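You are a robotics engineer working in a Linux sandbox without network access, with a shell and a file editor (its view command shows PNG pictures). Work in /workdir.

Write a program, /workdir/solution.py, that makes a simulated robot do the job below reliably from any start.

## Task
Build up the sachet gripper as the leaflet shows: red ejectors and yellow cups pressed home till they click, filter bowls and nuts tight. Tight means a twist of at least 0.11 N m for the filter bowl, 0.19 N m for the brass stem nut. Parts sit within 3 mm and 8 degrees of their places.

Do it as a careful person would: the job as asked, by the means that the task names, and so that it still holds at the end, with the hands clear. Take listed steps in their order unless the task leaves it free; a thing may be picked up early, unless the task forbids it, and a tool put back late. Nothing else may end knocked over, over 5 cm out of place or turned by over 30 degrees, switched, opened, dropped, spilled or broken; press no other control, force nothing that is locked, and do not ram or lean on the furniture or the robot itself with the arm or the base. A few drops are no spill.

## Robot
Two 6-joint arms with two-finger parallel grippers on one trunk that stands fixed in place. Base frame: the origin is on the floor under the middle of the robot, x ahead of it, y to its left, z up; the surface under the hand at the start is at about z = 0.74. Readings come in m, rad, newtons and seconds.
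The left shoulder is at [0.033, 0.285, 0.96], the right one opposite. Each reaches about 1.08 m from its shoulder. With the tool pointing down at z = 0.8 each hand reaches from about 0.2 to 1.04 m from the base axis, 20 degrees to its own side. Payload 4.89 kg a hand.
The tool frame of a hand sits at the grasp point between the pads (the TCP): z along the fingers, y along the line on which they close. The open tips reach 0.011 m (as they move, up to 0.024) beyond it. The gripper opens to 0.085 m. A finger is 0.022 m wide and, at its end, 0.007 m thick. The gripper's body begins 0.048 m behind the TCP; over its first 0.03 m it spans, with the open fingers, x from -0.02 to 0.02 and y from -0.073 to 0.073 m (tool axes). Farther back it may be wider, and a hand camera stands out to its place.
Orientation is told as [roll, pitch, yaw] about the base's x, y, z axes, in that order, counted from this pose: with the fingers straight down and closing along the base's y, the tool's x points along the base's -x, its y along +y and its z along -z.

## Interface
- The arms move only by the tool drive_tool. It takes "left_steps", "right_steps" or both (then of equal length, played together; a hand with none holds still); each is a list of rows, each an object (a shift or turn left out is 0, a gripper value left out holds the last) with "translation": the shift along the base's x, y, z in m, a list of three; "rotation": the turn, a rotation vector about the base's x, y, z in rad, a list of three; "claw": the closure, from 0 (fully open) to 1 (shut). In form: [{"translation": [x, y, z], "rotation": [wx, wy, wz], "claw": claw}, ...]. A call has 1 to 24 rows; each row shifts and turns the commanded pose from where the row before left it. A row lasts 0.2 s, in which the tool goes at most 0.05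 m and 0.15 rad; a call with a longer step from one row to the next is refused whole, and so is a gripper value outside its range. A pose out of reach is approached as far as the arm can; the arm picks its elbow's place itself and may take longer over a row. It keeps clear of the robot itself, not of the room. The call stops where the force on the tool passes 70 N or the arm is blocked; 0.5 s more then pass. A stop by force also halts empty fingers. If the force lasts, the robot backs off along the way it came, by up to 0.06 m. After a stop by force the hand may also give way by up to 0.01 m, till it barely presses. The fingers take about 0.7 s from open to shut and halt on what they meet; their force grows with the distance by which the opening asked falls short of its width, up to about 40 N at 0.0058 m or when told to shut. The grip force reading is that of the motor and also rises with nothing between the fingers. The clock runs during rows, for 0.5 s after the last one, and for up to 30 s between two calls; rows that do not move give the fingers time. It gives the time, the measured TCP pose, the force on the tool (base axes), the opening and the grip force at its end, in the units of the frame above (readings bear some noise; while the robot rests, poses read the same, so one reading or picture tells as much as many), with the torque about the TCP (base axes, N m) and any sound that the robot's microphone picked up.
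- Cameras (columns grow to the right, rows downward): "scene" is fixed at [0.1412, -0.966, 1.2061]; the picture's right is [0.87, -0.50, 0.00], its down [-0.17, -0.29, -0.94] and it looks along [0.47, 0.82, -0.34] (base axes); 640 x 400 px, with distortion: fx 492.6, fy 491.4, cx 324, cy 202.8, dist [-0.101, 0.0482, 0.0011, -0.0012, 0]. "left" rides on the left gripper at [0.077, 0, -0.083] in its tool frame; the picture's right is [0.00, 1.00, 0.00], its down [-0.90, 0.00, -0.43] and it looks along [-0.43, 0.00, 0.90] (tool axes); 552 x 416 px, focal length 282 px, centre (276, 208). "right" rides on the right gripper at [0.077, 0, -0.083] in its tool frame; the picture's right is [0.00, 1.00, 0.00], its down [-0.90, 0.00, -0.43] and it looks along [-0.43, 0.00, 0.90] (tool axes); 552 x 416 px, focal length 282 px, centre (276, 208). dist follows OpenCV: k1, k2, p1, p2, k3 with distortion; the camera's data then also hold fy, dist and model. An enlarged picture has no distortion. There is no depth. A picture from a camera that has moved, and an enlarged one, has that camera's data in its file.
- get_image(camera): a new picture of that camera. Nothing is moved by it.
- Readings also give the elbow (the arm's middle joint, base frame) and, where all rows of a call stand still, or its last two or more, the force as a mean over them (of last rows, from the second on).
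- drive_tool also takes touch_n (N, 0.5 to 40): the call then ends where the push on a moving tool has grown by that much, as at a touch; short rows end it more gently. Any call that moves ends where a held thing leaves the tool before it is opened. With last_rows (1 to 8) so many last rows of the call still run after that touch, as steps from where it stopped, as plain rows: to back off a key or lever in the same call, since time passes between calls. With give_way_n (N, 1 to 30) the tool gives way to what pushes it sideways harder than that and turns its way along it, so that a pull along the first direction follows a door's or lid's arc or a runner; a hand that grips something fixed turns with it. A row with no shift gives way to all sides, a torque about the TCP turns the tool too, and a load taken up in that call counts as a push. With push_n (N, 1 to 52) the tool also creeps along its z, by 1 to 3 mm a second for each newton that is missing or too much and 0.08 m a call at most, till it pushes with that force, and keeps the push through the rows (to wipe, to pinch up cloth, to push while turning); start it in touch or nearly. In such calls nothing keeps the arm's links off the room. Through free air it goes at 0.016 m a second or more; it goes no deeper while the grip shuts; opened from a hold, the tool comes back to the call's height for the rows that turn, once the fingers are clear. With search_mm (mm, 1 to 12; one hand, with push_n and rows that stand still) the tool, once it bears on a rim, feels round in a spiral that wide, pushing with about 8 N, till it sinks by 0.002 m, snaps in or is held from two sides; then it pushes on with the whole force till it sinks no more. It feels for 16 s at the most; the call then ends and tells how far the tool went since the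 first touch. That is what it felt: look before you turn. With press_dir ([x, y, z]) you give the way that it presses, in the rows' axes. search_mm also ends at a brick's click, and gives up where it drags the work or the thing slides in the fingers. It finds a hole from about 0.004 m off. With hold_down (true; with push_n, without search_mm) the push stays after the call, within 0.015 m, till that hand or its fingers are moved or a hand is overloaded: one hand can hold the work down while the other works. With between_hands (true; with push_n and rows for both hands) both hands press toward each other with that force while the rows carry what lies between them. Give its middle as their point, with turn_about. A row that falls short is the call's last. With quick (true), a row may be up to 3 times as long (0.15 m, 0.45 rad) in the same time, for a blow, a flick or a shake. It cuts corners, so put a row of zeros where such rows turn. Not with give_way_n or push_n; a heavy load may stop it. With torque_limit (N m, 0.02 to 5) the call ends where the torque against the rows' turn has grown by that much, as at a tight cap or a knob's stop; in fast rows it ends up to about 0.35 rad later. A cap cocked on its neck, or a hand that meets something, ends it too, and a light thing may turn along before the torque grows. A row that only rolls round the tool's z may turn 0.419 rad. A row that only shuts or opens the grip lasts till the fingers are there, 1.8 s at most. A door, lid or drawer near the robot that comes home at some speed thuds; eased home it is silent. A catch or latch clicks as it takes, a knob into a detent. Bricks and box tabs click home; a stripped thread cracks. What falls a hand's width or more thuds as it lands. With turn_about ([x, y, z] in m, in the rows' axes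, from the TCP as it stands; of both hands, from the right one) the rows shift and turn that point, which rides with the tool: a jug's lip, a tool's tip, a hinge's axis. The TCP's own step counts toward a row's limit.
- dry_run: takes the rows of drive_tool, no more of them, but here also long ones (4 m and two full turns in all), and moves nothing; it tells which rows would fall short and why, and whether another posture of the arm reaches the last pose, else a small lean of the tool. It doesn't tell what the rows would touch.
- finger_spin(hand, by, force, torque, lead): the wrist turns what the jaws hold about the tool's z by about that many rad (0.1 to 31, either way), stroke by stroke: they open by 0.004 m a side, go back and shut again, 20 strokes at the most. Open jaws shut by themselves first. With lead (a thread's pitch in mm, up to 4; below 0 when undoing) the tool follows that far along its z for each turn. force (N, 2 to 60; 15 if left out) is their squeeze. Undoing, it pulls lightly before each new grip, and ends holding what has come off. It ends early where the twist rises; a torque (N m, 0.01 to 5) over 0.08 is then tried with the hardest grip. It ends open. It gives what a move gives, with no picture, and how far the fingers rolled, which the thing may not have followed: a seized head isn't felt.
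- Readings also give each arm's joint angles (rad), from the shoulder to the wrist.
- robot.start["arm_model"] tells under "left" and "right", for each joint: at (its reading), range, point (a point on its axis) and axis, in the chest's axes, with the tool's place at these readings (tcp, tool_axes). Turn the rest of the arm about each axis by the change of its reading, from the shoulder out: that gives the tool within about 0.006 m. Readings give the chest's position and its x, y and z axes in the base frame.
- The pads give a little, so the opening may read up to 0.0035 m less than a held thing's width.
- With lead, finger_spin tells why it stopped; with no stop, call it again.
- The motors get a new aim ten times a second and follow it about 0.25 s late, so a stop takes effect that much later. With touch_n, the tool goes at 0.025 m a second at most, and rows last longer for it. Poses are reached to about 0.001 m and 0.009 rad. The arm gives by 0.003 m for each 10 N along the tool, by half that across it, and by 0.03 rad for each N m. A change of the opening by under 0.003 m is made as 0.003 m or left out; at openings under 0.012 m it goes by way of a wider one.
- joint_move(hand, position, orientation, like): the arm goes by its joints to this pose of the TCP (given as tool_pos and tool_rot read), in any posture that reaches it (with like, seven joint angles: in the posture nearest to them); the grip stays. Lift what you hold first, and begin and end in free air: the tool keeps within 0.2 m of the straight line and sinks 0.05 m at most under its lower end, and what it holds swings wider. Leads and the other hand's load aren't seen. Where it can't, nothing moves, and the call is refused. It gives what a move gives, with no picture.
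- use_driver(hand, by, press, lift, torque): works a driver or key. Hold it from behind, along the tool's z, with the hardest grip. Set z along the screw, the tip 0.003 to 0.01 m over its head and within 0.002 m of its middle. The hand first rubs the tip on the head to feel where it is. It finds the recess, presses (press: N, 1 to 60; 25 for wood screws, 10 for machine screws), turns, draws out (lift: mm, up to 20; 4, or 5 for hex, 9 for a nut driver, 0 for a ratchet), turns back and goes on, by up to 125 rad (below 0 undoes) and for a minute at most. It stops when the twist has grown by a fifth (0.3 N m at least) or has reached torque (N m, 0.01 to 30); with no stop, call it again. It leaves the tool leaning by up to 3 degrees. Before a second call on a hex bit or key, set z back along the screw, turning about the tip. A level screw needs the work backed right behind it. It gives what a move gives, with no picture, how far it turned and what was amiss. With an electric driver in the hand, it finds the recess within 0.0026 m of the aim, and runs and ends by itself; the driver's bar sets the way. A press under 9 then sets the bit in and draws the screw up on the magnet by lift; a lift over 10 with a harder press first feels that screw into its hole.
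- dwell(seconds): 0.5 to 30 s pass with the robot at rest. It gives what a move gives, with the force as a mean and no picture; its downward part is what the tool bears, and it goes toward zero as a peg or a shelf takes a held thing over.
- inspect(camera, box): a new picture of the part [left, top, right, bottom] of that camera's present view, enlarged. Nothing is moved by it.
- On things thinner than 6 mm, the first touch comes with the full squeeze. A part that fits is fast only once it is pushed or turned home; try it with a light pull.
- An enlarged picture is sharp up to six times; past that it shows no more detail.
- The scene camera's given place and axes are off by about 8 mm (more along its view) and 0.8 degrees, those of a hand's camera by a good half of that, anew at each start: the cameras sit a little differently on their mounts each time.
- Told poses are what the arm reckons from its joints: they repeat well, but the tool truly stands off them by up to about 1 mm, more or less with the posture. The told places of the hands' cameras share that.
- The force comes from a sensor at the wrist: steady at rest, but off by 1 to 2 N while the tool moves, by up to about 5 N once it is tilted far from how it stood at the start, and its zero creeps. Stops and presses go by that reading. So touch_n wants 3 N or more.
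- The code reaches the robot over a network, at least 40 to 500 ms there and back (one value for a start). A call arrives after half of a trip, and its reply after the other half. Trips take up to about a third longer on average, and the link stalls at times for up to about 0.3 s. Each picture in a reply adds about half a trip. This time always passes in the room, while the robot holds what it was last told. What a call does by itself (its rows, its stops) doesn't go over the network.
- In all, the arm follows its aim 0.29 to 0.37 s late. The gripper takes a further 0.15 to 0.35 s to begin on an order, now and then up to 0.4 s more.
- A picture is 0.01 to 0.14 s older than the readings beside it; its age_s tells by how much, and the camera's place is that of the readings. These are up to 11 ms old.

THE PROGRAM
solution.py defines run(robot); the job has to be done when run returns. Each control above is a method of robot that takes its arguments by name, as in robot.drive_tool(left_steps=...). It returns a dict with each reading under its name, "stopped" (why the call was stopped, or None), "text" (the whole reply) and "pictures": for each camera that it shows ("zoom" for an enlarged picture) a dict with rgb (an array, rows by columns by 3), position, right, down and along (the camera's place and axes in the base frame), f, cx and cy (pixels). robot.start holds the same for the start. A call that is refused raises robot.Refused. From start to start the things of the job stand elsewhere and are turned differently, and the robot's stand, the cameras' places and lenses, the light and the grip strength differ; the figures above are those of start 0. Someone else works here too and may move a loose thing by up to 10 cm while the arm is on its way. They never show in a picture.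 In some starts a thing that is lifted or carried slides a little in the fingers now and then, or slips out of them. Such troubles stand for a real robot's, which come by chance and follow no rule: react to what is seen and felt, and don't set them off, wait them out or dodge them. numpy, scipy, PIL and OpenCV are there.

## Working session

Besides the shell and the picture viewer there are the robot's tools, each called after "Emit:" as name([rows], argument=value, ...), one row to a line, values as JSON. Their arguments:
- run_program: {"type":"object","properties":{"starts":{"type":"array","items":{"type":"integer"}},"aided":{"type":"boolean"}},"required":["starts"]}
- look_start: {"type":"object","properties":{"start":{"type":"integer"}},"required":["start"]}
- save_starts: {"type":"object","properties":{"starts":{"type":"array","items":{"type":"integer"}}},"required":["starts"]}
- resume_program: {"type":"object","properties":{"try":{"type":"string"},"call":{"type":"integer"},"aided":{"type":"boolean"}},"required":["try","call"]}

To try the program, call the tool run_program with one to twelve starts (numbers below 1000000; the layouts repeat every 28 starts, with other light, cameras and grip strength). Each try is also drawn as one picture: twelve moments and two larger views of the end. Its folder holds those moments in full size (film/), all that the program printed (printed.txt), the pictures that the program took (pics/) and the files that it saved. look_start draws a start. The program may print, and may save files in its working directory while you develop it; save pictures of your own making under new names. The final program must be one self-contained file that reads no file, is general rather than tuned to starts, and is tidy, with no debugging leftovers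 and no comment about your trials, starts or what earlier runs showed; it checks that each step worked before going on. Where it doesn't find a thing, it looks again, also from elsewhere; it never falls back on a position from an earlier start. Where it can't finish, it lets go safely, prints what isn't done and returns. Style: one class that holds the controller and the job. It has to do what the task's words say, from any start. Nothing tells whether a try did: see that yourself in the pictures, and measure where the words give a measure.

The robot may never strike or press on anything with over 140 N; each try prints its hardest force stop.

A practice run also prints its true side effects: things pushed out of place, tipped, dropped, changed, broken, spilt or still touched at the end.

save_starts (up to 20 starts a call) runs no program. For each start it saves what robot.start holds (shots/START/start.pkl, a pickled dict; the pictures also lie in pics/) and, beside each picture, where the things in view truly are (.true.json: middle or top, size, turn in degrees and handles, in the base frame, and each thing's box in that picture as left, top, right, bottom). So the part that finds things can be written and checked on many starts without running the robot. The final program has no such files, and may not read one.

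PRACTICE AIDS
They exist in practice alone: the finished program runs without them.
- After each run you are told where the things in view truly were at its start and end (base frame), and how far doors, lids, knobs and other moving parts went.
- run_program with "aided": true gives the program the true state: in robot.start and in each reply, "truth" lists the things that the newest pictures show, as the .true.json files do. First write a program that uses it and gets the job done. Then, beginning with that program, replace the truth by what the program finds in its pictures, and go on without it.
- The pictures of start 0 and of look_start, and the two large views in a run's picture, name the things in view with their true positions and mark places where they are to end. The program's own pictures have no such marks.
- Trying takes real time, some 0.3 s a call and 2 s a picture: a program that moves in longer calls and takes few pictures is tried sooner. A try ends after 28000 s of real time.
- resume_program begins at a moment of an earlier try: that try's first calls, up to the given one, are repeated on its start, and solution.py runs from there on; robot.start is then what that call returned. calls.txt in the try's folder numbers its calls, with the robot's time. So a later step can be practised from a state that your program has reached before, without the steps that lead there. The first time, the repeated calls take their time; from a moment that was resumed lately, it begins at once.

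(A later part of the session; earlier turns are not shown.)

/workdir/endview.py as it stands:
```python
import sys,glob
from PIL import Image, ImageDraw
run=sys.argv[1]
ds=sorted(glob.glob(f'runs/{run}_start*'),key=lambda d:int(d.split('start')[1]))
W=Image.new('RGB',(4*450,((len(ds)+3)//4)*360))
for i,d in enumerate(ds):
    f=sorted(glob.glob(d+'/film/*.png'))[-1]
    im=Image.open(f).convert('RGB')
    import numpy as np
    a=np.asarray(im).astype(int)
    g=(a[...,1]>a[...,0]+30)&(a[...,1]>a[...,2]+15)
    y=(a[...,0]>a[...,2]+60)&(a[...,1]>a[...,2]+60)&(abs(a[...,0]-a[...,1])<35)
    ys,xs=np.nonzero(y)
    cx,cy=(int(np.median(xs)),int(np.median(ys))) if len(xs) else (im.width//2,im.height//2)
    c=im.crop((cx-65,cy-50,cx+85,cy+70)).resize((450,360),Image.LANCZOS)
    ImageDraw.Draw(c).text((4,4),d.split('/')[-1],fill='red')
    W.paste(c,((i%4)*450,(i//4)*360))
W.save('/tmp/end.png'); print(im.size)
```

View /tmp/end.png

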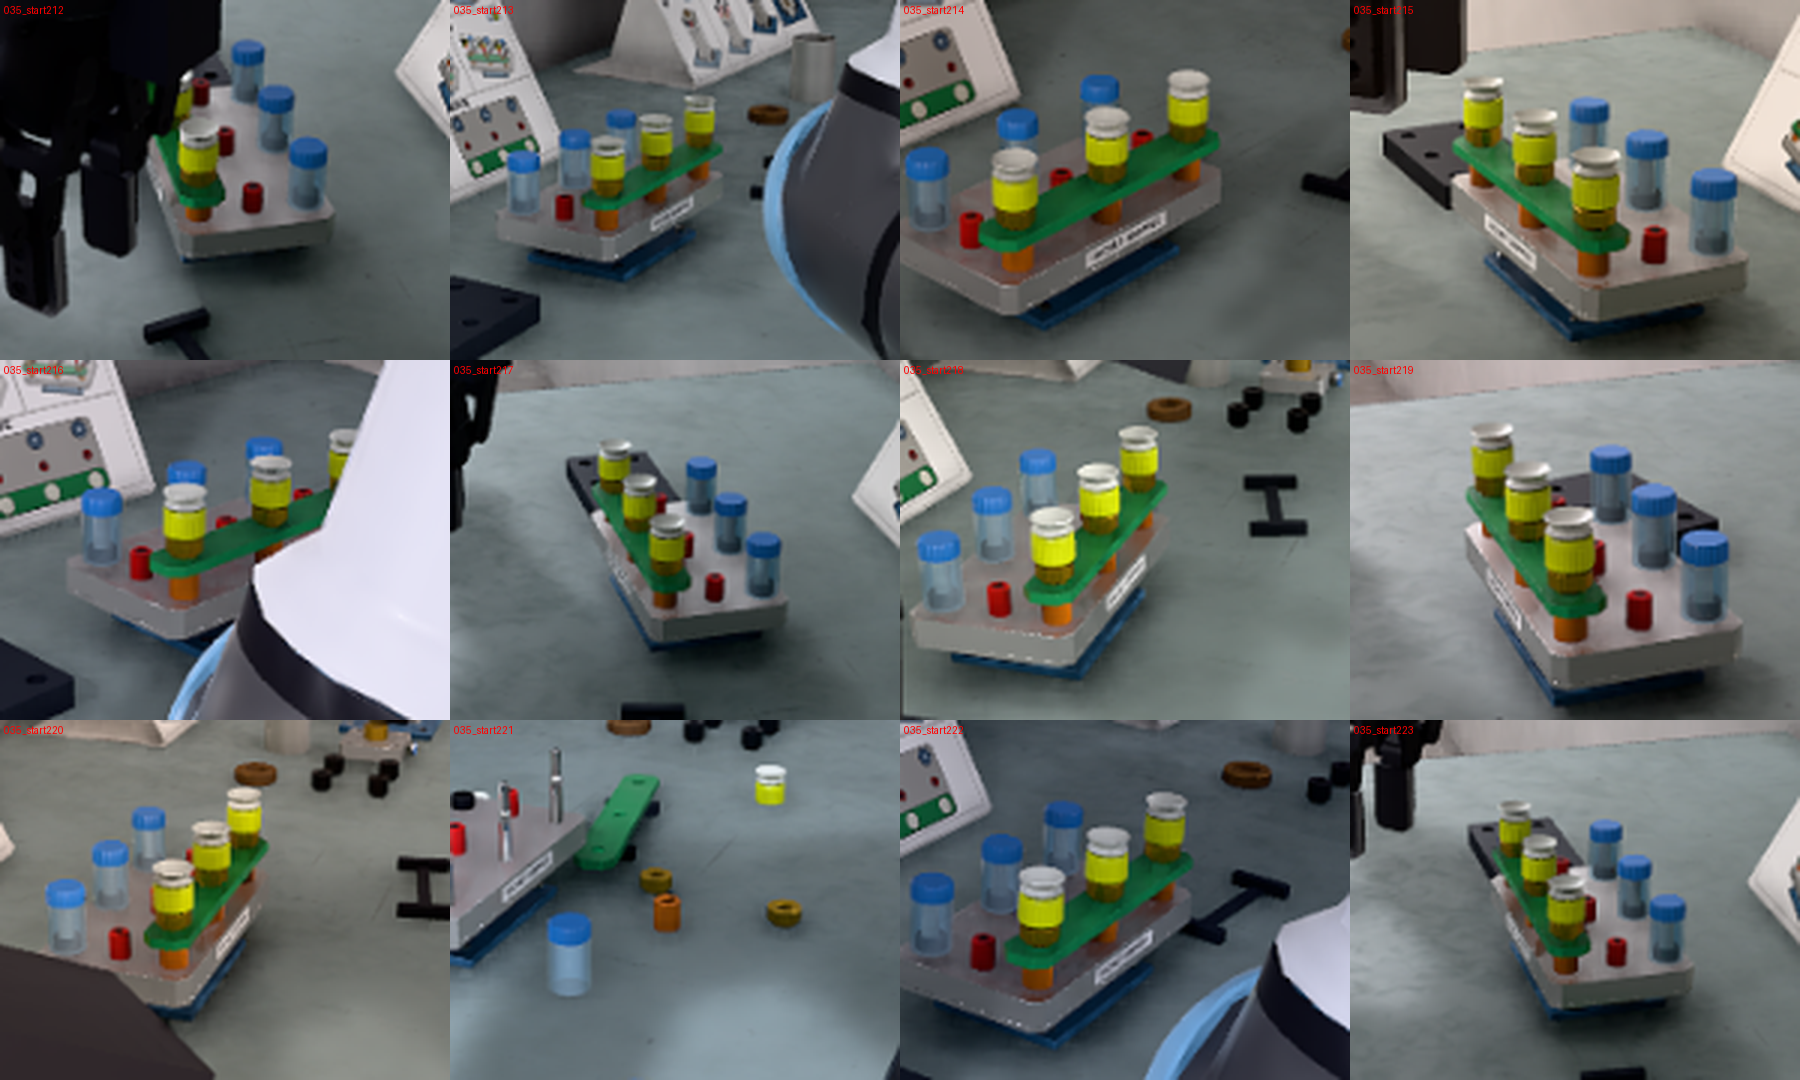

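Emit:
run_program(starts=[224,225,226,227,228,229,230,231,232,233,234,235], aided=false)

```text
start 224: the program ran to its end; ended at 1045 s after 497 calls; force stops 0; side effects: none; picture: runs/037_start224/film.png
truly, at the start (base frame, m): filter element middle [0.716, 0.156, 0.758], turned -35.0 degrees; spacer sleeve middle [0.477, 0.112, 0.751], turned -51.0 degrees; filter element middle [0.723, 0.043, 0.758], turned 69.0 degrees; spacer sleeve middle [0.529, 0.108, 0.751], turned -44.0 degrees; filter element middle [0.746, 0.083, 0.758], turned 13.0 degrees; spacer sleeve middle [0.812, -0.148, 0.751], turned -143.0 degrees; backing plate middle [0.58, -0.355, 0.756], turned -100.0 degrees; ejector cartridge middle [0.691, 0.222, 0.758], turned 68.0 degrees; filter bowl middle [0.765, -0.031, 0.765], turned -16.0 degrees; brass stem nut middle [0.728, -0.272, 0.747], turned 123.0 degrees; bellows cup middle [0.685, -0.551, 0.755], turned 22.0 degrees; ejector cartridge middle [0.529, -0.208, 0.758], turned -106.0 degrees; filter bowl middle [0.465, -0.112, 0.765], turned 67.0 degrees; brass stem nut middle [0.475, -0.202, 0.747], turned 19.0 degrees; bellows cup middle [0.846, -0.501, 0.755], turned 0.0 degrees; ejector cartridge middle [0.574, 0.056, 0.758], turned -159.0 degrees
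truly, at the end (base frame, m): filter element middle [0.67, -0.065, 0.813], turned -39.0 degrees; spacer sleeve middle [0.586, -0.15, 0.806], turned -51.0 degrees; filter element middle [0.67, -0.15, 0.813], turned 73.0 degrees; spacer sleeve middle [0.586, -0.065, 0.806], turned -54.0 degrees; filter element middle [0.67, -0.235, 0.813], turned 18.0 degrees; spacer sleeve middle [0.586, -0.235, 0.806], turned -134.0 degrees; backing plate middle [0.586, -0.151, 0.821], turned -90.0 degrees; ejector cartridge middle [0.628, -0.065, 0.797], turned 72.0 degrees; filter bowl middle [0.67, -0.065, 0.82], turned -21.0 degrees; brass stem nut middle [0.586, -0.15, 0.832], turned 102.0 degrees; bellows cup middle [0.586, -0.235, 0.856], turned 29.0 degrees; ejector cartridge middle [0.628, -0.235, 0.797], turned -112.0 degrees; filter bowl middle [0.67, -0.15, 0.82], turned 61.0 degrees; brass stem nut middle [0.586, -0.065, 0.832], turned 2.0 degrees; bellows cup middle [0.586, -0.065, 0.856], turned -5.0 degrees; ejector cartridge middle [0.628, -0.15, 0.797], turned -155.0 degrees

start 225: the program ran to its end; ended at 1022 s after 506 calls; force stops 0; side effects: none; picture: runs/037_start225/film.png
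truly, at the start (base frame, m): filter element middle [0.695, 0.238, 0.758], turned 68.0 degrees; spacer sleeve middle [0.292, 0.045, 0.751], turned -30.0 degrees; filter element middle [0.723, -0.07, 0.758], turned -7.0 degrees; spacer sleeve middle [0.422, -0.075, 0.751], turned -166.0 degrees; filter element middle [0.66, 0.314, 0.758], turned 133.0 degrees; spacer sleeve middle [0.549, 0.07, 0.751], turned 14.0 degrees; backing plate middle [0.436, -0.292, 0.756], turned -72.0 degrees; ejector cartridge middle [0.654, 0.101, 0.758], turned -64.0 degrees; filter bowl middle [0.444, 0.083, 0.765], turned -124.0 degrees; brass stem nut middle [0.692, -0.143, 0.747], turned -115.0 degrees; bellows cup middle [0.536, -0.468, 0.755], turned -105.0 degrees; ejector cartridge middle [0.279, 0.188, 0.758], turned 67.0 degrees; filter bowl middle [0.629, 0.153, 0.765], turned 17.0 degrees; brass stem nut middle [0.6, -0.254, 0.747], turned -75.0 degrees; bellows cup middle [0.635, 0.01, 0.755], turned 6.0 degrees; ejector cartridge middle [0.666, -0.098, 0.758], turned -164.0 degrees
truly, at the end (base frame, m): filter element middle [0.57, -0.05, 0.813], turned 68.0 degrees; spacer sleeve middle [0.486, -0.05, 0.806], turned -101.0 degrees; filter element middle [0.57, -0.135, 0.813], turned -8.0 degrees; spacer sleeve middle [0.486, -0.135, 0.806], turned -146.0 degrees; filter element middle [0.57, 0.035, 0.813], turned 132.0 degrees; spacer sleeve middle [0.486, 0.035, 0.806], turned 75.0 degrees; backing plate middle [0.486, -0.05, 0.821], turned -90.0 degrees; ejector cartridge middle [0.528, 0.035, 0.797], turned -49.0 degrees; filter bowl middle [0.57, -0.05, 0.82], turned -118.0 degrees; brass stem nut middle [0.486, 0.035, 0.832], turned -138.0 degrees; bellows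 cup middle [0.486, -0.135, 0.856], turned -100.0 degrees; ejector cartridge middle [0.528, -0.05, 0.797], turned 72.0 degrees; filter bowl middle [0.57, 0.035, 0.82], turned 17.0 degrees; brass stem nut middle [0.486, -0.135, 0.832], turned -85.0 degrees; bellows cup middle [0.486, 0.035, 0.856], turned 5.0 degrees; ejector cartridge middle [0.528, -0.135, 0.797], turned -159.0 degrees

start 226: the program ran to its end; ended at 1038 s after 487 calls; force stops 0; side effects: none; picture: runs/037_start226/film.png
truly, at the start (base frame, m): filter element middle [0.746, 0.298, 0.758], turned -102.0 degrees; spacer sleeve middle [0.747, 0.186, 0.751], turned -94.0 degrees; filter element middle [0.514, 0.245, 0.758], turned 146.0 degrees; spacer sleeve middle [0.481, 0.031, 0.751], turned -91.0 degrees; filter element middle [0.748, 0.337, 0.758], turned 55.0 degrees; spacer sleeve middle [0.492, -0.181, 0.751], turned -68.0 degrees; backing plate middle [0.626, -0.272, 0.756], turned -73.0 degrees; ejector cartridge middle [0.381, 0.202, 0.758], turned 111.0 degrees; filter bowl middle [0.721, 0.071, 0.765], turned -3.0 degrees; brass stem nut middle [0.774, -0.093, 0.747], turned -17.0 degrees; bellows cup middle [0.783, -0.217, 0.755], turned 91.0 degrees; ejector cartridge middle [0.63, 0.405, 0.758], turned -59.0 degrees; filter bowl middle [0.806, 0.081, 0.765], turned 21.0 degrees; brass stem nut middle [0.715, -0.25, 0.747], turned -109.0 degrees; bellows cup middle [0.393, -0.162, 0.755], turned -170.0 degrees; ejector cartridge middle [0.444, -0.04, 0.758], turned 7.0 degrees
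truly, at the end (base frame, m): spacer sleeve middle [0.587, 0.035, 0.806], turned -94.0 degrees; backing plate middle [0.586, -0.05, 0.821], turned -90.0 degrees; filter bowl middle [0.67, 0.035, 0.82], turned -3.0 degrees; brass stem nut middle [0.586, 0.035, 0.832], turned -35.0 degrees; ejector cartridge middle [0.628, 0.035, 0.797], turned -66.0 degrees; bellows cup middle [0.586, 0.035, 0.856], turned -168.0 degrees; tie rod nut middle [0.553, -0.6, 0.751], turned -90.0 degrees; tie rod nut middle [0.553, -0.54, 0.751], turned -90.0 degrees; cylinder head middle [0.582, -0.69, 0.759], turned -90.0 degrees; tie rod nut middle [0.618, -0.6, 0.751], turned -90.0 degrees; tie rod nut middle [0.618, -0.54, 0.751], turned -90.0 degrees; piston rod middle [0.593, -0.85, 0.838], turned -90.0 degrees; cylinder barrel middle [0.698, -0.685, 0.78], turned -90.0 degrees; split seal middle [0.698, -0.55, 0.747], turned -90.0 degrees

start 227: the program ran to its end; ended at 1297 s after 549 calls; force stops 0; side effects: none; picture: runs/037_start227/film.png
truly, at the start (base frame, m): filter element middle [0.628, 0.32, 0.758], turned -40.0 degrees; spacer sleeve middle [0.719, 0.131, 0.751], turned -178.0 degrees; filter element middle [0.338, 0.296, 0.758], turned 0.0 degrees; spacer sleeve middle [0.439, -0.06, 0.751], turned 58.0 degrees; filter element middle [0.718, -0.075, 0.758], turned 61.0 degrees; spacer sleeve middle [0.359, -0.086, 0.751], turned -33.0 degrees; backing plate middle [0.465, -0.329, 0.756], turned -91.0 degrees; ejector cartridge middle [0.683, 0.125, 0.758], turned 18.0 degrees; filter bowl middle [0.303, 0.07, 0.765], turned -137.0 degrees; brass stem nut middle [0.247, -0.145, 0.747], turned -142.0 degrees; bellows cup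 middle [0.407, -0.144, 0.755], turned 40.0 degrees; ejector cartridge middle [0.607, 0.029, 0.758], turned -142.0 degrees; filter bowl middle [0.636, -0.057, 0.765], turned -86.0 degrees; brass stem nut middle [0.702, -0.385, 0.747], turned -96.0 degrees; bellows cup middle [0.573, -0.352, 0.755], turned 28.0 degrees; ejector cartridge middle [0.341, 0.005, 0.758], turned 6.0 degrees
truly, at the end (base frame, m): filter element middle [0.57, 0.035, 0.813], turned -40.0 degrees; spacer sleeve middle [0.486, 0.035, 0.806], turned -157.0 degrees; filter element middle [0.57, -0.05, 0.813], turned 0.0 degrees; spacer sleeve middle [0.486, -0.05, 0.806], turned 71.0 degrees; filter element middle [0.57, -0.135, 0.813], turned 67.0 degrees; spacer sleeve middle [0.486, -0.135, 0.806], turned -114.0 degrees; backing plate middle [0.486, -0.05, 0.821], turned -90.0 degrees; ejector cartridge middle [0.528, 0.035, 0.797], turned 15.0 degrees; filter bowl middle [0.57, -0.05, 0.82], turned -137.0 degrees; brass stem nut middle [0.486, 0.035, 0.832], turned -173.0 degrees; bellows cup middle [0.486, -0.05, 0.856], turned 35.0 degrees; ejector cartridge middle [0.528, -0.05, 0.797], turned -142.0 degrees; filter bowl middle [0.57, -0.135, 0.82], turned -86.0 degrees; ejector cartridge middle [0.528, -0.135, 0.797], turned 12.0 degrees; filter bowl middle [0.57, 0.035, 0.82], turned 168.0 degrees; brass stem nut middle [0.486, -0.05, 0.832], turned 84.0 degrees

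start 228: the program ran to its end; ended at 1177 s after 566 calls; force stops 0; side effects: none; picture: runs/037_start228/film.png
truly, at the start (base frame, m): filter element middle [0.788, -0.135, 0.758], turned -97.0 degrees; spacer sleeve middle [0.744, 0.139, 0.751], turned 1.0 degrees; filter element middle [0.46, -0.022, 0.758], turned -67.0 degrees; spacer sleeve middle [0.442, 0.203, 0.751], turned 1.0 degrees; filter element middle [0.377, -0.013, 0.758], turned -57.0 degrees; spacer sleeve middle [0.552, 0.322, 0.751], turned 89.0 degrees; backing plate middle [0.556, -0.35, 0.756], turned -90.0 degrees; ejector cartridge middle [0.525, -0.009, 0.758], turned 67.0 degrees; filter bowl middle [0.711, -0.026, 0.765], turned -60.0 degrees; brass stem nut middle [0.492, -0.354, 0.747], turned -104.0 degrees; bellows cup middle [0.452, -0.149, 0.755], turned 86.0 degrees; ejector cartridge middle [0.539, -0.13, 0.758], turned 37.0 degrees; filter bowl middle [0.479, -0.074, 0.765], turned 81.0 degrees; brass stem nut middle [0.664, -0.29, 0.747], turned -27.0 degrees; bellows cup middle [0.737, -0.361, 0.755], turned -56.0 degrees; ejector cartridge middle [0.696, 0.361, 0.758], turned -126.0 degrees
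truly, at the end (base frame, m): filter element middle [0.67, -0.185, 0.813], turned -77.0 degrees; spacer sleeve middle [0.586, -0.015, 0.806], turned 65.0 degrees; backing plate middle [0.586, -0.101, 0.821], turned -90.0 degrees; ejector cartridge middle [0.628, -0.1, 0.797], turned 70.0 degrees; filter bowl middle [0.67, -0.1, 0.82], turned -90.0 degrees; filter bowl middle [0.67, -0.185, 0.82], turned 77.0 degrees; brass stem nut middle [0.586, -0.1, 0.832], turned -43.0 degrees; bellows cup middle [0.586, -0.1, 0.856], turned -61.0 degrees; ejector cartridge middle [0.628, -0.015, 0.797], turned -150.0 degrees; tie rod nut middle [0.553, -0.59, 0.751], turned -90.0 degrees; tie rod nut middle [0.553, -0.65, 0.751], turned -90.0 degrees; tie rod nut middle [0.618, -0.59, 0.751], turned -90.0 degrees; cylinder head middle [0.582, -0.74, 0.759], turned -90.0 degrees; plate rest middle [0.558, -0.35, 0.746], turned -89.0 degrees; cylinder barrel middle [0.698, -0.735, 0.78], turned -90.0 degrees; split seal middle [0.698, -0.6, 0.747], turned -90.0 degrees

start 229: the program ran to its end; ended at 1200 s after 535 calls; force stops 0; side effects: none; picture: runs/037_start229/film.png
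truly, at the start (base frame, m): filter element middle [0.775, 0.28, 0.758], turned -54.0 degrees; spacer sleeve middle [0.824, 0.137, 0.751], turned -36.0 degrees; filter element middle [0.763, -0.056, 0.758], turned -110.0 degrees; spacer sleeve middle [0.54, 0.096, 0.751], turned 19.0 degrees; filter element middle [0.552, -0.144, 0.758], turned -23.0 degrees; spacer sleeve middle [0.875, -0.043, 0.751], turned -60.0 degrees; backing plate middle [0.644, -0.322, 0.756], turned -60.0 degrees; ejector cartridge middle [0.491, 0.06, 0.758], turned 42.0 degrees; filter bowl middle [0.574, -0.101, 0.765], turned -172.0 degrees; brass stem nut middle [0.416, -0.235, 0.747], turned 105.0 degrees; bellows cup middle [0.47, -0.149, 0.755], turned -65.0 degrees; ejector cartridge middle [0.572, 0.162, 0.758], turned 134.0 degrees; filter bowl middle [0.549, 0.214, 0.765], turned -55.0 degrees; brass stem nut middle [0.845, -0.263, 0.747], turned 51.0 degrees; bellows cup middle [0.502, -0.069, 0.755], turned -60.0 degrees; ejector cartridge middle [0.772, -0.015, 0.758], turned 121.0 degrees
truly, at the end (base frame, m): filter element middle [0.72, 0.035, 0.813], turned -58.0 degrees; filter element middle [0.72, -0.05, 0.813], turned -110.0 degrees; filter element middle [0.72, -0.135, 0.813], turned -28.0 degrees; spacer sleeve middle [0.636, -0.136, 0.806], turned -104.0 degrees; backing plate middle [0.636, -0.051, 0.821], turned -90.0 degrees; ejector cartridge middle [0.678, -0.05, 0.797], turned 44.0 degrees; filter bowl middle [0.72, -0.135, 0.82], turned -167.0 degrees; brass stem nut middle [0.636, 0.035, 0.832], turned 93.0 degrees; bellows cup middle [0.636, -0.05, 0.856], turned -70.0 degrees; ejector cartridge middle [0.678, 0.035, 0.797], turned 134.0 degrees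; filter bowl middle [0.72, -0.05, 0.82], turned -50.0 degrees; brass stem nut middle [0.636, -0.05, 0.832], turned 38.0 degrees; bellows cup middle [0.636, 0.035, 0.856], turned -57.0 degrees; ejector cartridge middle [0.678, -0.135, 0.797], turned 116.0 degrees; filter bowl middle [0.72, 0.035, 0.82], turned 153.0 degrees; brass stem nut middle [0.636, -0.135, 0.832], turned 177.0 degrees

start 230: the program ran to its end; ended at 1096 s after 537 calls; force stops 0; side effects: none; picture: runs/037_start230/film.png
truly, at the start (base frame, m): filter element middle [0.438, 0.061, 0.758], turned 116.0 degrees; spacer sleeve middle [0.508, -0.03, 0.751], turned -60.0 degrees; filter element middle [0.713, -0.154, 0.758], turned -60.0 degrees; spacer sleeve middle [0.577, -0.073, 0.751], turned -70.0 degrees; filter element middle [0.381, -0.017, 0.758], turned 140.0 degrees; spacer sleeve middle [0.751, -0.176, 0.751], turned -123.0 degrees; backing plate middle [0.484, -0.42, 0.756], turned -105.0 degrees; ejector cartridge middle [0.526, 0.159, 0.758], turned -11.0 degrees; filter bowl middle [0.47, -0.204, 0.765], turned 4.0 degrees; brass stem nut middle [0.443, -0.154, 0.747], turned -16.0 degrees; bellows cup middle [0.692, -0.2, 0.755], turned -65.0 degrees; ejector cartridge middle [0.672, -0.025, 0.758], turned 71.0 degrees; filter bowl middle [0.513, 0.226, 0.765], turned -106.0 degrees; brass stem nut middle [0.751, -0.339, 0.747], turned -7.0 degrees; bellows cup middle [0.592, -0.611, 0.755], turned 4.0 degrees; ejector cartridge middle [0.498, -0.278, 0.758], turned 68.0 degrees
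truly, at the end (base frame, m): filter element middle [0.62, -0.115, 0.813], turned 115.0 degrees; spacer sleeve middle [0.536, -0.115, 0.806], turned -100.0 degrees; filter element middle [0.619, -0.285, 0.813], turned -65.0 degrees; spacer sleeve middle [0.536, -0.2, 0.806], turned -130.0 degrees; filter element middle [0.62, -0.2, 0.813], turned 141.0 degrees; spacer sleeve middle [0.536, -0.285, 0.806], turned -123.0 degrees; backing plate middle [0.535, -0.2, 0.821], turned -90.0 degrees; ejector cartridge middle [0.578, -0.115, 0.797], turned 4.0 degrees; filter bowl middle [0.62, -0.285, 0.82], turned 7.0 degrees; brass stem nut middle [0.536, -0.115, 0.832], turned -39.0 degrees; bellows cup middle [0.536, -0.115, 0.856], turned -53.0 degrees; ejector cartridge middle [0.578, -0.2, 0.797], turned 81.0 degrees; filter bowl middle [0.62, -0.115, 0.82], turned -92.0 degrees; brass stem nut middle [0.536, -0.2, 0.832], turned -31.0 degrees; bellows cup middle [0.536, -0.285, 0.856], turned 1.0 degrees; ejector cartridge middle [0.578, -0.285, 0.797], turned 82.0 degrees

start 231: the program ran to its end; ended at 1174 s after 536 calls; force stops 0; side effects: none; picture: runs/037_start231/film.png
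truly, at the start (base frame, m): filter element middle [0.625, -0.112, 0.758], turned -114.0 degrees; spacer sleeve middle [0.66, 0.142, 0.751], turned 30.0 degrees; filter element middle [0.503, -0.028, 0.758], turned -148.0 degrees; spacer sleeve middle [0.562, -0.007, 0.751], turned -48.0 degrees; filter element middle [0.694, 0.061, 0.758], turned -164.0 degrees; spacer sleeve middle [0.63, 0.002, 0.751], turned -134.0 degrees; backing plate middle [0.437, -0.411, 0.756], turned -67.0 degrees; ejector cartridge middle [0.412, -0.101, 0.758], turned -158.0 degrees; filter bowl middle [0.724, 0.106, 0.765], turned -64.0 degrees; brass stem nut middle [0.713, -0.193, 0.747], turned -35.0 degrees; bellows cup middle [0.62, -0.344, 0.755], turned -40.0 degrees; ejector cartridge middle [0.637, -0.249, 0.758], turned -173.0 degrees; filter bowl middle [0.611, -0.072, 0.765], turned -78.0 degrees; brass stem nut middle [0.5, -0.273, 0.747], turned -98.0 degrees; bellows cup middle [0.668, -0.403, 0.755], turned -173.0 degrees; ejector cartridge middle [0.706, -0.115, 0.758], turned -24.0 degrees
truly, at the end (base frame, m): filter element middle [0.57, -0.236, 0.813], turned -123.0 degrees; spacer sleeve middle [0.486, -0.065, 0.806], turned 20.0 degrees; filter element middle [0.57, -0.151, 0.813], turned -147.0 degrees; spacer sleeve middle [0.486, -0.15, 0.806], turned 3.0 degrees; filter element middle [0.57, -0.065, 0.813], turned -168.0 degrees; spacer sleeve middle [0.486, -0.235, 0.806], turned -154.0 degrees; backing plate middle [0.486, -0.151, 0.821], turned -90.0 degrees; ejector cartridge middle [0.528, -0.065, 0.797], turned -157.0 degrees; brass stem nut middle [0.486, -0.065, 0.832], turned -50.0 degrees; bellows cup middle [0.486, -0.065, 0.856],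 turned -35.0 degrees; ejector cartridge middle [0.528, -0.235, 0.797], turned -173.0 degrees; filter bowl middle [0.57, -0.15, 0.82], turned -93.0 degrees; ejector cartridge middle [0.528, -0.15, 0.797], turned -24.0 degrees; filter bowl middle [0.57, -0.235, 0.82], turned -156.0 degrees; brass stem nut middle [0.486, -0.235, 0.832], turned -129.0 degrees; bellows cup middle [0.486, -0.235, 0.856], turned -128.0 degrees

start 232: the program ran to its end; ended at 1054 s after 519 calls; force stops 0; side effects: none; picture: runs/037_start232/film.png
truly, at the start (base frame, m): filter element middle [0.82, 0.254, 0.758], turned -174.0 degrees; spacer sleeve middle [0.751, 0.113, 0.751], turned -15.0 degrees; filter element middle [0.675, -0.254, 0.758], turned 167.0 degrees; spacer sleeve middle [0.489, -0.034, 0.751], turned 11.0 degrees; filter element middle [0.661, 0.041, 0.758], turned 18.0 degrees; spacer sleeve middle [0.748, -0.161, 0.751], turned 80.0 degrees; backing plate middle [0.543, -0.311, 0.756], turned -86.0 degrees; ejector cartridge middle [0.497, 0.216, 0.758], turned -134.0 degrees; filter bowl middle [0.437, 0.011, 0.765], turned -138.0 degrees; brass stem nut middle [0.721, -0.045, 0.747], turned -69.0 degrees; bellows cup middle [0.786, -0.387, 0.755], turned -167.0 degrees; ejector cartridge middle [0.74, 0.153, 0.758], turned -96.0 degrees; filter bowl middle [0.529, -0.078, 0.765], turned -11.0 degrees; brass stem nut middle [0.857, -0.401, 0.747], turned -3.0 degrees; bellows cup middle [0.765, -0.237, 0.755], turned 68.0 degrees; ejector cartridge middle [0.82, 0.2, 0.758], turned -150.0 degrees
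truly, at the end (base frame, m): filter element middle [0.67, -0.015, 0.813], turned -179.0 degrees; spacer sleeve middle [0.586, -0.016, 0.806], turned -15.0 degrees; filter element middle [0.67, -0.186, 0.813], turned 173.0 degrees; spacer sleeve middle [0.586, -0.1, 0.806], turned 41.0 degrees; filter element middle [0.67, -0.1, 0.813], turned 18.0 degrees; spacer sleeve middle [0.586, -0.185, 0.806], turned 71.0 degrees; backing plate middle [0.586, -0.1, 0.821], turned -90.0 degrees; ejector cartridge middle [0.628, -0.015, 0.797], turned -135.0 degrees; filter bowl middle [0.67, -0.015, 0.82], turned -137.0 degrees; brass stem nut middle [0.586, -0.015, 0.832], turned -158.0 degrees; bellows cup middle [0.586, -0.185, 0.856], turned -166.0 degrees; ejector cartridge middle [0.628, -0.1, 0.797], turned -71.0 degrees; filter bowl middle [0.67, -0.185, 0.82], turned -26.0 degrees; brass stem nut middle [0.586, -0.1, 0.832], turned -11.0 degrees; bellows cup middle [0.586, -0.015, 0.856], turned 73.0 degrees; ejector cartridge middle [0.628, -0.185, 0.797], turned -145.0 degrees

start 233: the program ran to its end; ended at 1511 s after 647 calls; force stops 0; side effects: none; picture: runs/037_start233/film.png
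truly, at the start (base frame, m): filter element middle [0.757, 0.071, 0.758], turned 121.0 degrees; spacer sleeve middle [0.49, -0.162, 0.751], turned 115.0 degrees; filter element middle [0.75, -0.048, 0.758], turned -169.0 degrees; spacer sleeve middle [0.383, 0.12, 0.751], turned 34.0 degrees; filter element middle [0.499, 0.2, 0.758], turned -99.0 degrees; spacer sleeve middle [0.645, 0.187, 0.751], turned -155.0 degrees; backing plate middle [0.533, -0.526, 0.756], turned -109.0 degrees; ejector cartridge middle [0.492, 0.047, 0.758], turned 51.0 degrees; filter bowl middle [0.722, -0.185, 0.765], turned -117.0 degrees; brass stem nut middle [0.443, -0.178, 0.747], turned -156.0 degrees; bellows cup middle [0.752, -0.455, 0.755], turned -117.0 degrees; ejector cartridge middle [0.733, -0.104, 0.758], turned 19.0 degrees; filter bowl middle [0.84, 0.061, 0.765], turned -166.0 degrees; brass stem nut middle [0.421, -0.441, 0.747], turned -45.0 degrees; bellows cup middle [0.436, -0.266, 0.755], turned 176.0 degrees; ejector cartridge middle [0.678, -0.093, 0.758], turned 142.0 degrees
truly, at the end (base frame, m): filter element middle [0.62, -0.25, 0.813], turned 115.0 degrees; spacer sleeve middle [0.536, -0.335, 0.806], turned 155.0 degrees; filter element middle [0.62, -0.336, 0.813], turned -163.0 degrees; spacer sleeve middle [0.536, -0.25, 0.806], turned 33.0 degrees; filter element middle [0.62, -0.166, 0.813], turned -104.0 degrees; spacer sleeve middle [0.536, -0.165, 0.806], turned 145.0 degrees; backing plate middle [0.536, -0.25, 0.821], turned -90.0 degrees; ejector cartridge middle [0.578, -0.335, 0.797], turned -16.0 degrees; filter bowl middle [0.62, -0.335, 0.82], turned -122.0 degrees; brass stem nut middle [0.536, -0.165, 0.832], turned -168.0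 degrees; bellows cup middle [0.536, -0.25, 0.856], turned -116.0 degrees; ejector cartridge middle [0.578, -0.25, 0.797], turned 42.0 degrees; filter bowl middle [0.62, -0.25, 0.82], turned -159.0 degrees; brass stem nut middle [0.536, -0.335, 0.832], turned -63.0 degrees; bellows cup middle [0.536, -0.165, 0.856], turned 176.0 degrees; ejector cartridge middle [0.578, -0.165, 0.797], turned 136.0 degrees

start 234: the program ran to its end; ended at 1139 s after 540 calls; force stops 0; side effects: none; picture: runs/037_start234/film.png
truly, at the start (base frame, m): filter element middle [0.73, 0.302, 0.758], turned -139.0 degrees; spacer sleeve middle [0.504, 0.023, 0.751], turned -74.0 degrees; filter element middle [0.723, 0.184, 0.758], turned 166.0 degrees; spacer sleeve middle [0.68, -0.133, 0.751], turned 99.0 degrees; filter element middle [0.727, 0.064, 0.758], turned -58.0 degrees; spacer sleeve middle [0.837, 0.225, 0.751], turned 72.0 degrees; backing plate middle [0.501, -0.304, 0.756], turned -95.0 degrees; ejector cartridge middle [0.591, 0.319, 0.758], turned 1.0 degrees; filter bowl middle [0.455, 0.228, 0.765], turned 4.0 degrees; brass stem nut middle [0.677, -0.399, 0.747], turned -82.0 degrees; bellows cup middle [0.657, -0.188, 0.755], turned -42.0 degrees; ejector cartridge middle [0.645, 0.022, 0.758], turned 154.0 degrees; filter bowl middle [0.481, 0.133, 0.765], turned -76.0 degrees; brass stem nut middle [0.467, -0.101, 0.747], turned -93.0 degrees; bellows cup middle [0.769, -0.165, 0.755], turned 6.0 degrees; ejector cartridge middle [0.405, -0.044, 0.758], turned 129.0 degrees
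truly, at the end (base frame, m): filter element middle [0.62, -0.016, 0.813], turned -134.0 degrees; spacer sleeve middle [0.536, -0.015, 0.806], turned -41.0 degrees; filter element middle [0.62, -0.1, 0.813], turned 170.0 degrees; spacer sleeve middle [0.536, -0.185, 0.806], turned 129.0 degrees; filter element middle [0.62, -0.185, 0.813], turned -52.0 degrees; backing plate middle [0.536, -0.1, 0.821], turned -90.0 degrees; ejector cartridge middle [0.578, -0.015, 0.797], turned -5.0 degrees; filter bowl middle [0.62, -0.015, 0.82], turned 9.0 degrees; brass stem nut middle [0.536, -0.1, 0.832], turned -97.0 degrees; bellows cup middle [0.536, -0.185, 0.856], turned -62.0 degrees; filter bowl middle [0.62, -0.1, 0.82], turned -92.0 degrees; brass stem nut middle [0.536, -0.015, 0.832], turned -115.0 degrees; bellows cup middle [0.536, -0.015, 0.856], turned 12.0 degrees; filter bowl middle [0.62, -0.185, 0.82], turned -127.0 degrees; brass stem nut middle [0.536, -0.185, 0.832], turned 172.0 degrees; bellows cup middle [0.536, -0.1, 0.856], turned -23.0 degrees

start 235: the program ran to its end; ended at 1241 s after 520 calls; force stops 0; side effects: none; picture: runs/037_start235/film.png
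truly, at the start (base frame, m): filter element middle [0.614, 0.005, 0.758], turned -149.0 degrees; spacer sleeve middle [0.603, -0.064, 0.751], turned -55.0 degrees; filter element middle [0.656, 0.129, 0.758], turned 130.0 degrees; spacer sleeve middle [0.874, -0.038, 0.751], turned -15.0 degrees; filter element middle [0.533, -0.09, 0.758], turned -56.0 degrees; spacer sleeve middle [0.656, -0.227, 0.751], turned -72.0 degrees; backing plate middle [0.567, -0.276, 0.756], turned -95.0 degrees; ejector cartridge middle [0.794, 0.255, 0.758], turned 18.0 degrees; filter bowl middle [0.569, 0.141, 0.765], turned 89.0 degrees; brass stem nut middle [0.836, -0.236, 0.747], turned -164.0 degrees; bellows cup middle [0.758, -0.475, 0.755], turned -174.0 degrees; ejector cartridge middle [0.823, -0.044, 0.758], turned 50.0 degrees; filter bowl middle [0.836, 0.197, 0.765], turned 172.0 degrees; brass stem nut middle [0.612, -0.439, 0.747], turned 81.0 degrees; bellows cup middle [0.79, -0.298, 0.755], turned -62.0 degrees; ejector cartridge middle [0.859, -0.085, 0.758], turned -42.0 degrees
truly, at the end (base frame, m): filter element middle [0.77, -0.1, 0.813], turned -144.0 degrees; filter element middle [0.77, -0.015, 0.813], turned 135.0 degrees; filter element middle [0.77, -0.185, 0.813], turned -61.0 degrees; spacer sleeve middle [0.686, -0.186, 0.806], turned -86.0 degrees; backing plate middle [0.686, -0.101, 0.821], turned -90.0 degrees; ejector cartridge middle [0.728, -0.015, 0.797], turned 22.0 degrees; filter bowl middle [0.77, -0.185, 0.82], turned 94.0 degrees; brass stem nut middle [0.686, -0.1, 0.832], turned 177.0 degrees; bellows cup middle [0.686, -0.185, 0.856], turned -174.0 degrees; ejector cartridge middle [0.728, -0.1, 0.797], turned 36.0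 degrees; filter bowl middle [0.77, -0.015, 0.82], turned 168.0 degrees; brass stem nut middle [0.686, -0.185, 0.832], turned 57.0 degrees; bellows cup middle [0.686, -0.015, 0.856], turned -59.0 degrees; ejector cartridge middle [0.728, -0.185, 0.797], turned 2.0 degrees; filter bowl middle [0.77, -0.1, 0.82], turned 100.0 degrees; brass stem nut middle [0.686, -0.015, 0.832], turned 121.0 degrees
```

```bash
cd /workdir; for d in runs/037_*; do echo "== $d: $(cat $d/printed.txt | head -5)"; done; python3 endview.py 037; cat events.py
```

```text
== runs/037_start224: 
== runs/037_start225: 
== runs/037_start226: 
== runs/037_start227: 
== runs/037_start228: 
== runs/037_start229: 
== runs/037_start230: 
== runs/037_start231: 
== runs/037_start232: 
== runs/037_start233: 
== runs/037_start234: 
== runs/037_start235: 
(640, 400)
"""Montage of the three-view examinations in a try."""
import sys,glob,re
from PIL import Image, ImageDraw
run=sys.argv[1]; rows=[]
for s in sys.argv[2:]:
    d=f'runs/{run}_start{s}'
    calls=[l.split() for l in open(d+'/calls.txt')]
    code=''.join({'d':'.','g':'G','i':'z'}[c[3][0]] for c in calls)
    shots=[i for i,c in enumerate(code) if c!='.']
    files=sorted(glob.glob(d+'/pics/*.png'),key=lambda f:int(f.split('/')[-1].split('_')[0]))
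    files=[f for f in files if not f.split('/')[-1].startswith('000')]
    print(s,len(shots),len(files))
    if len(shots)!=len(files): continue
    pic=dict(zip(shots,files))
    for m in re.finditer(r'(z\.{1,2}){3,}G',code):
        if m.start()<62: continue
        zs=[i for i in range(m.start(),m.end()) if code[i]=='z']
        before=[i for i in shots if i<zs[-3]][-3:]
        rows.append((s,calls[zs[0]][1],[(i+1,pic[i]) for i in before+zs[-3:]]))
W=Image.new('RGB',(6*276,len(rows)*208))
for r,(s,t,fs) in enumerate(rows):
    for k,(n,f) in enumerate(fs):
        im=Image.open(f).convert('RGB').resize((276,208))
        ImageDraw.Draw(im).text((3,3),f's{s} t={t} call {n}',fill='red')
        W.paste(im,(k*276,r*208))
W.save('/tmp/ev.png'); print(len(rows))
```

View /tmp/end.png

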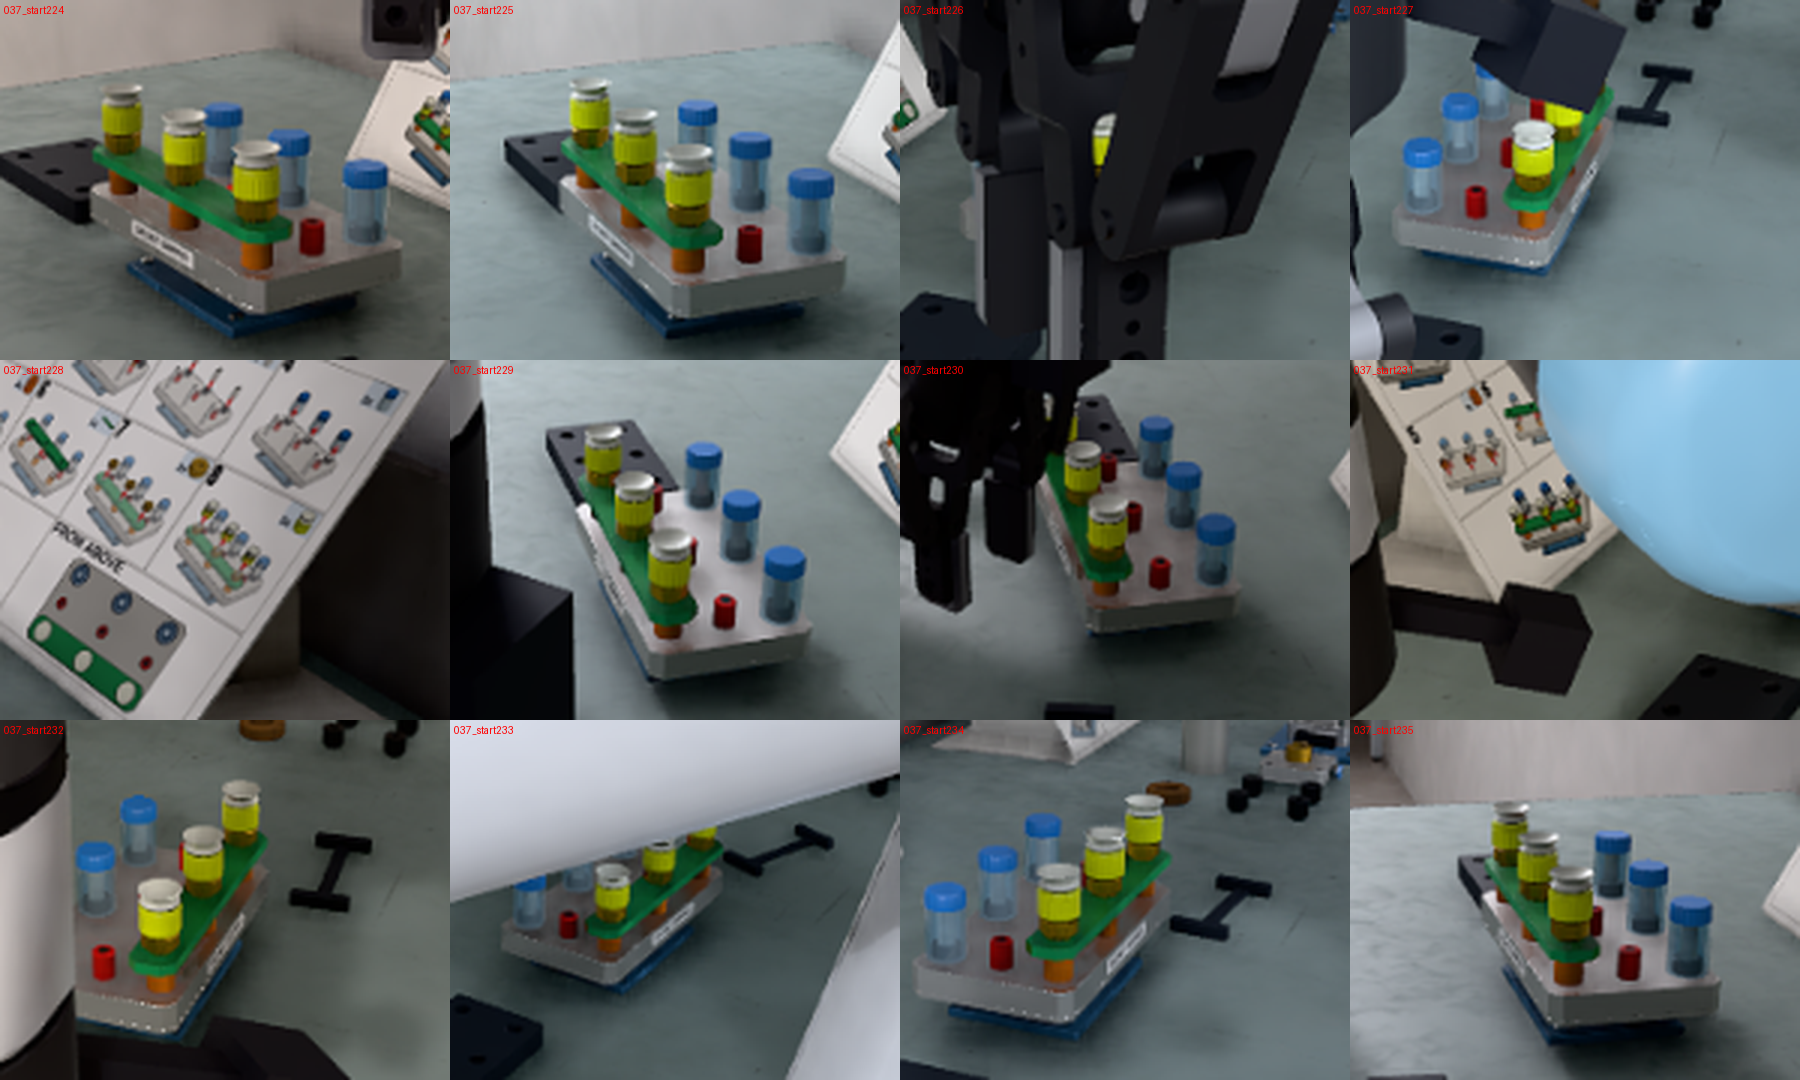

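```bash
cd /workdir; ls runs/037_start226 runs/037_start226/film; ls runs/037_start226/pics | tail -8; python3 events.py 037 224 225 226 227 228 229 230 231 232 233 234 235; tail -12 runs/037_start226/calls.txt
```

```text
runs/037_start226:
calls.txt
film
film.png
pics
printed.txt
solution.py

runs/037_start226/film:
00_0s.png
01_34s.png
02_67s.png
03_118s.png
04_171s.png
05_240s.png
06_337s.png
07_474s.png
08_621s.png
09_768s.png
10_901s.png
11_1038s.png
524_zoom.json
524_zoom.png
527_right.json
527_right.png
530_zoom.json
530_zoom.png
542_zoom.json
542_zoom.png
224 76 76
225 78 78
226 76 76
227 90 90
228 89 89
229 85 85
230 88 88
231 82 82
232 86 86
233 109 109
234 85 85
235 80 80
12
476 1020.5 s drive_tool
477 1022.2 s drive_tool
478 1023.2 s drive_tool
479 1024.8 s drive_tool
480 1026.8 s drive_tool
481 1029.2 s drive_tool
482 1031.0 s drive_tool
483 1032.1 s drive_tool
484 1032.3 s inspect
485 1033.3 s drive_tool
486 1034.3 s drive_tool
487 1037.9 s drive_tool
```

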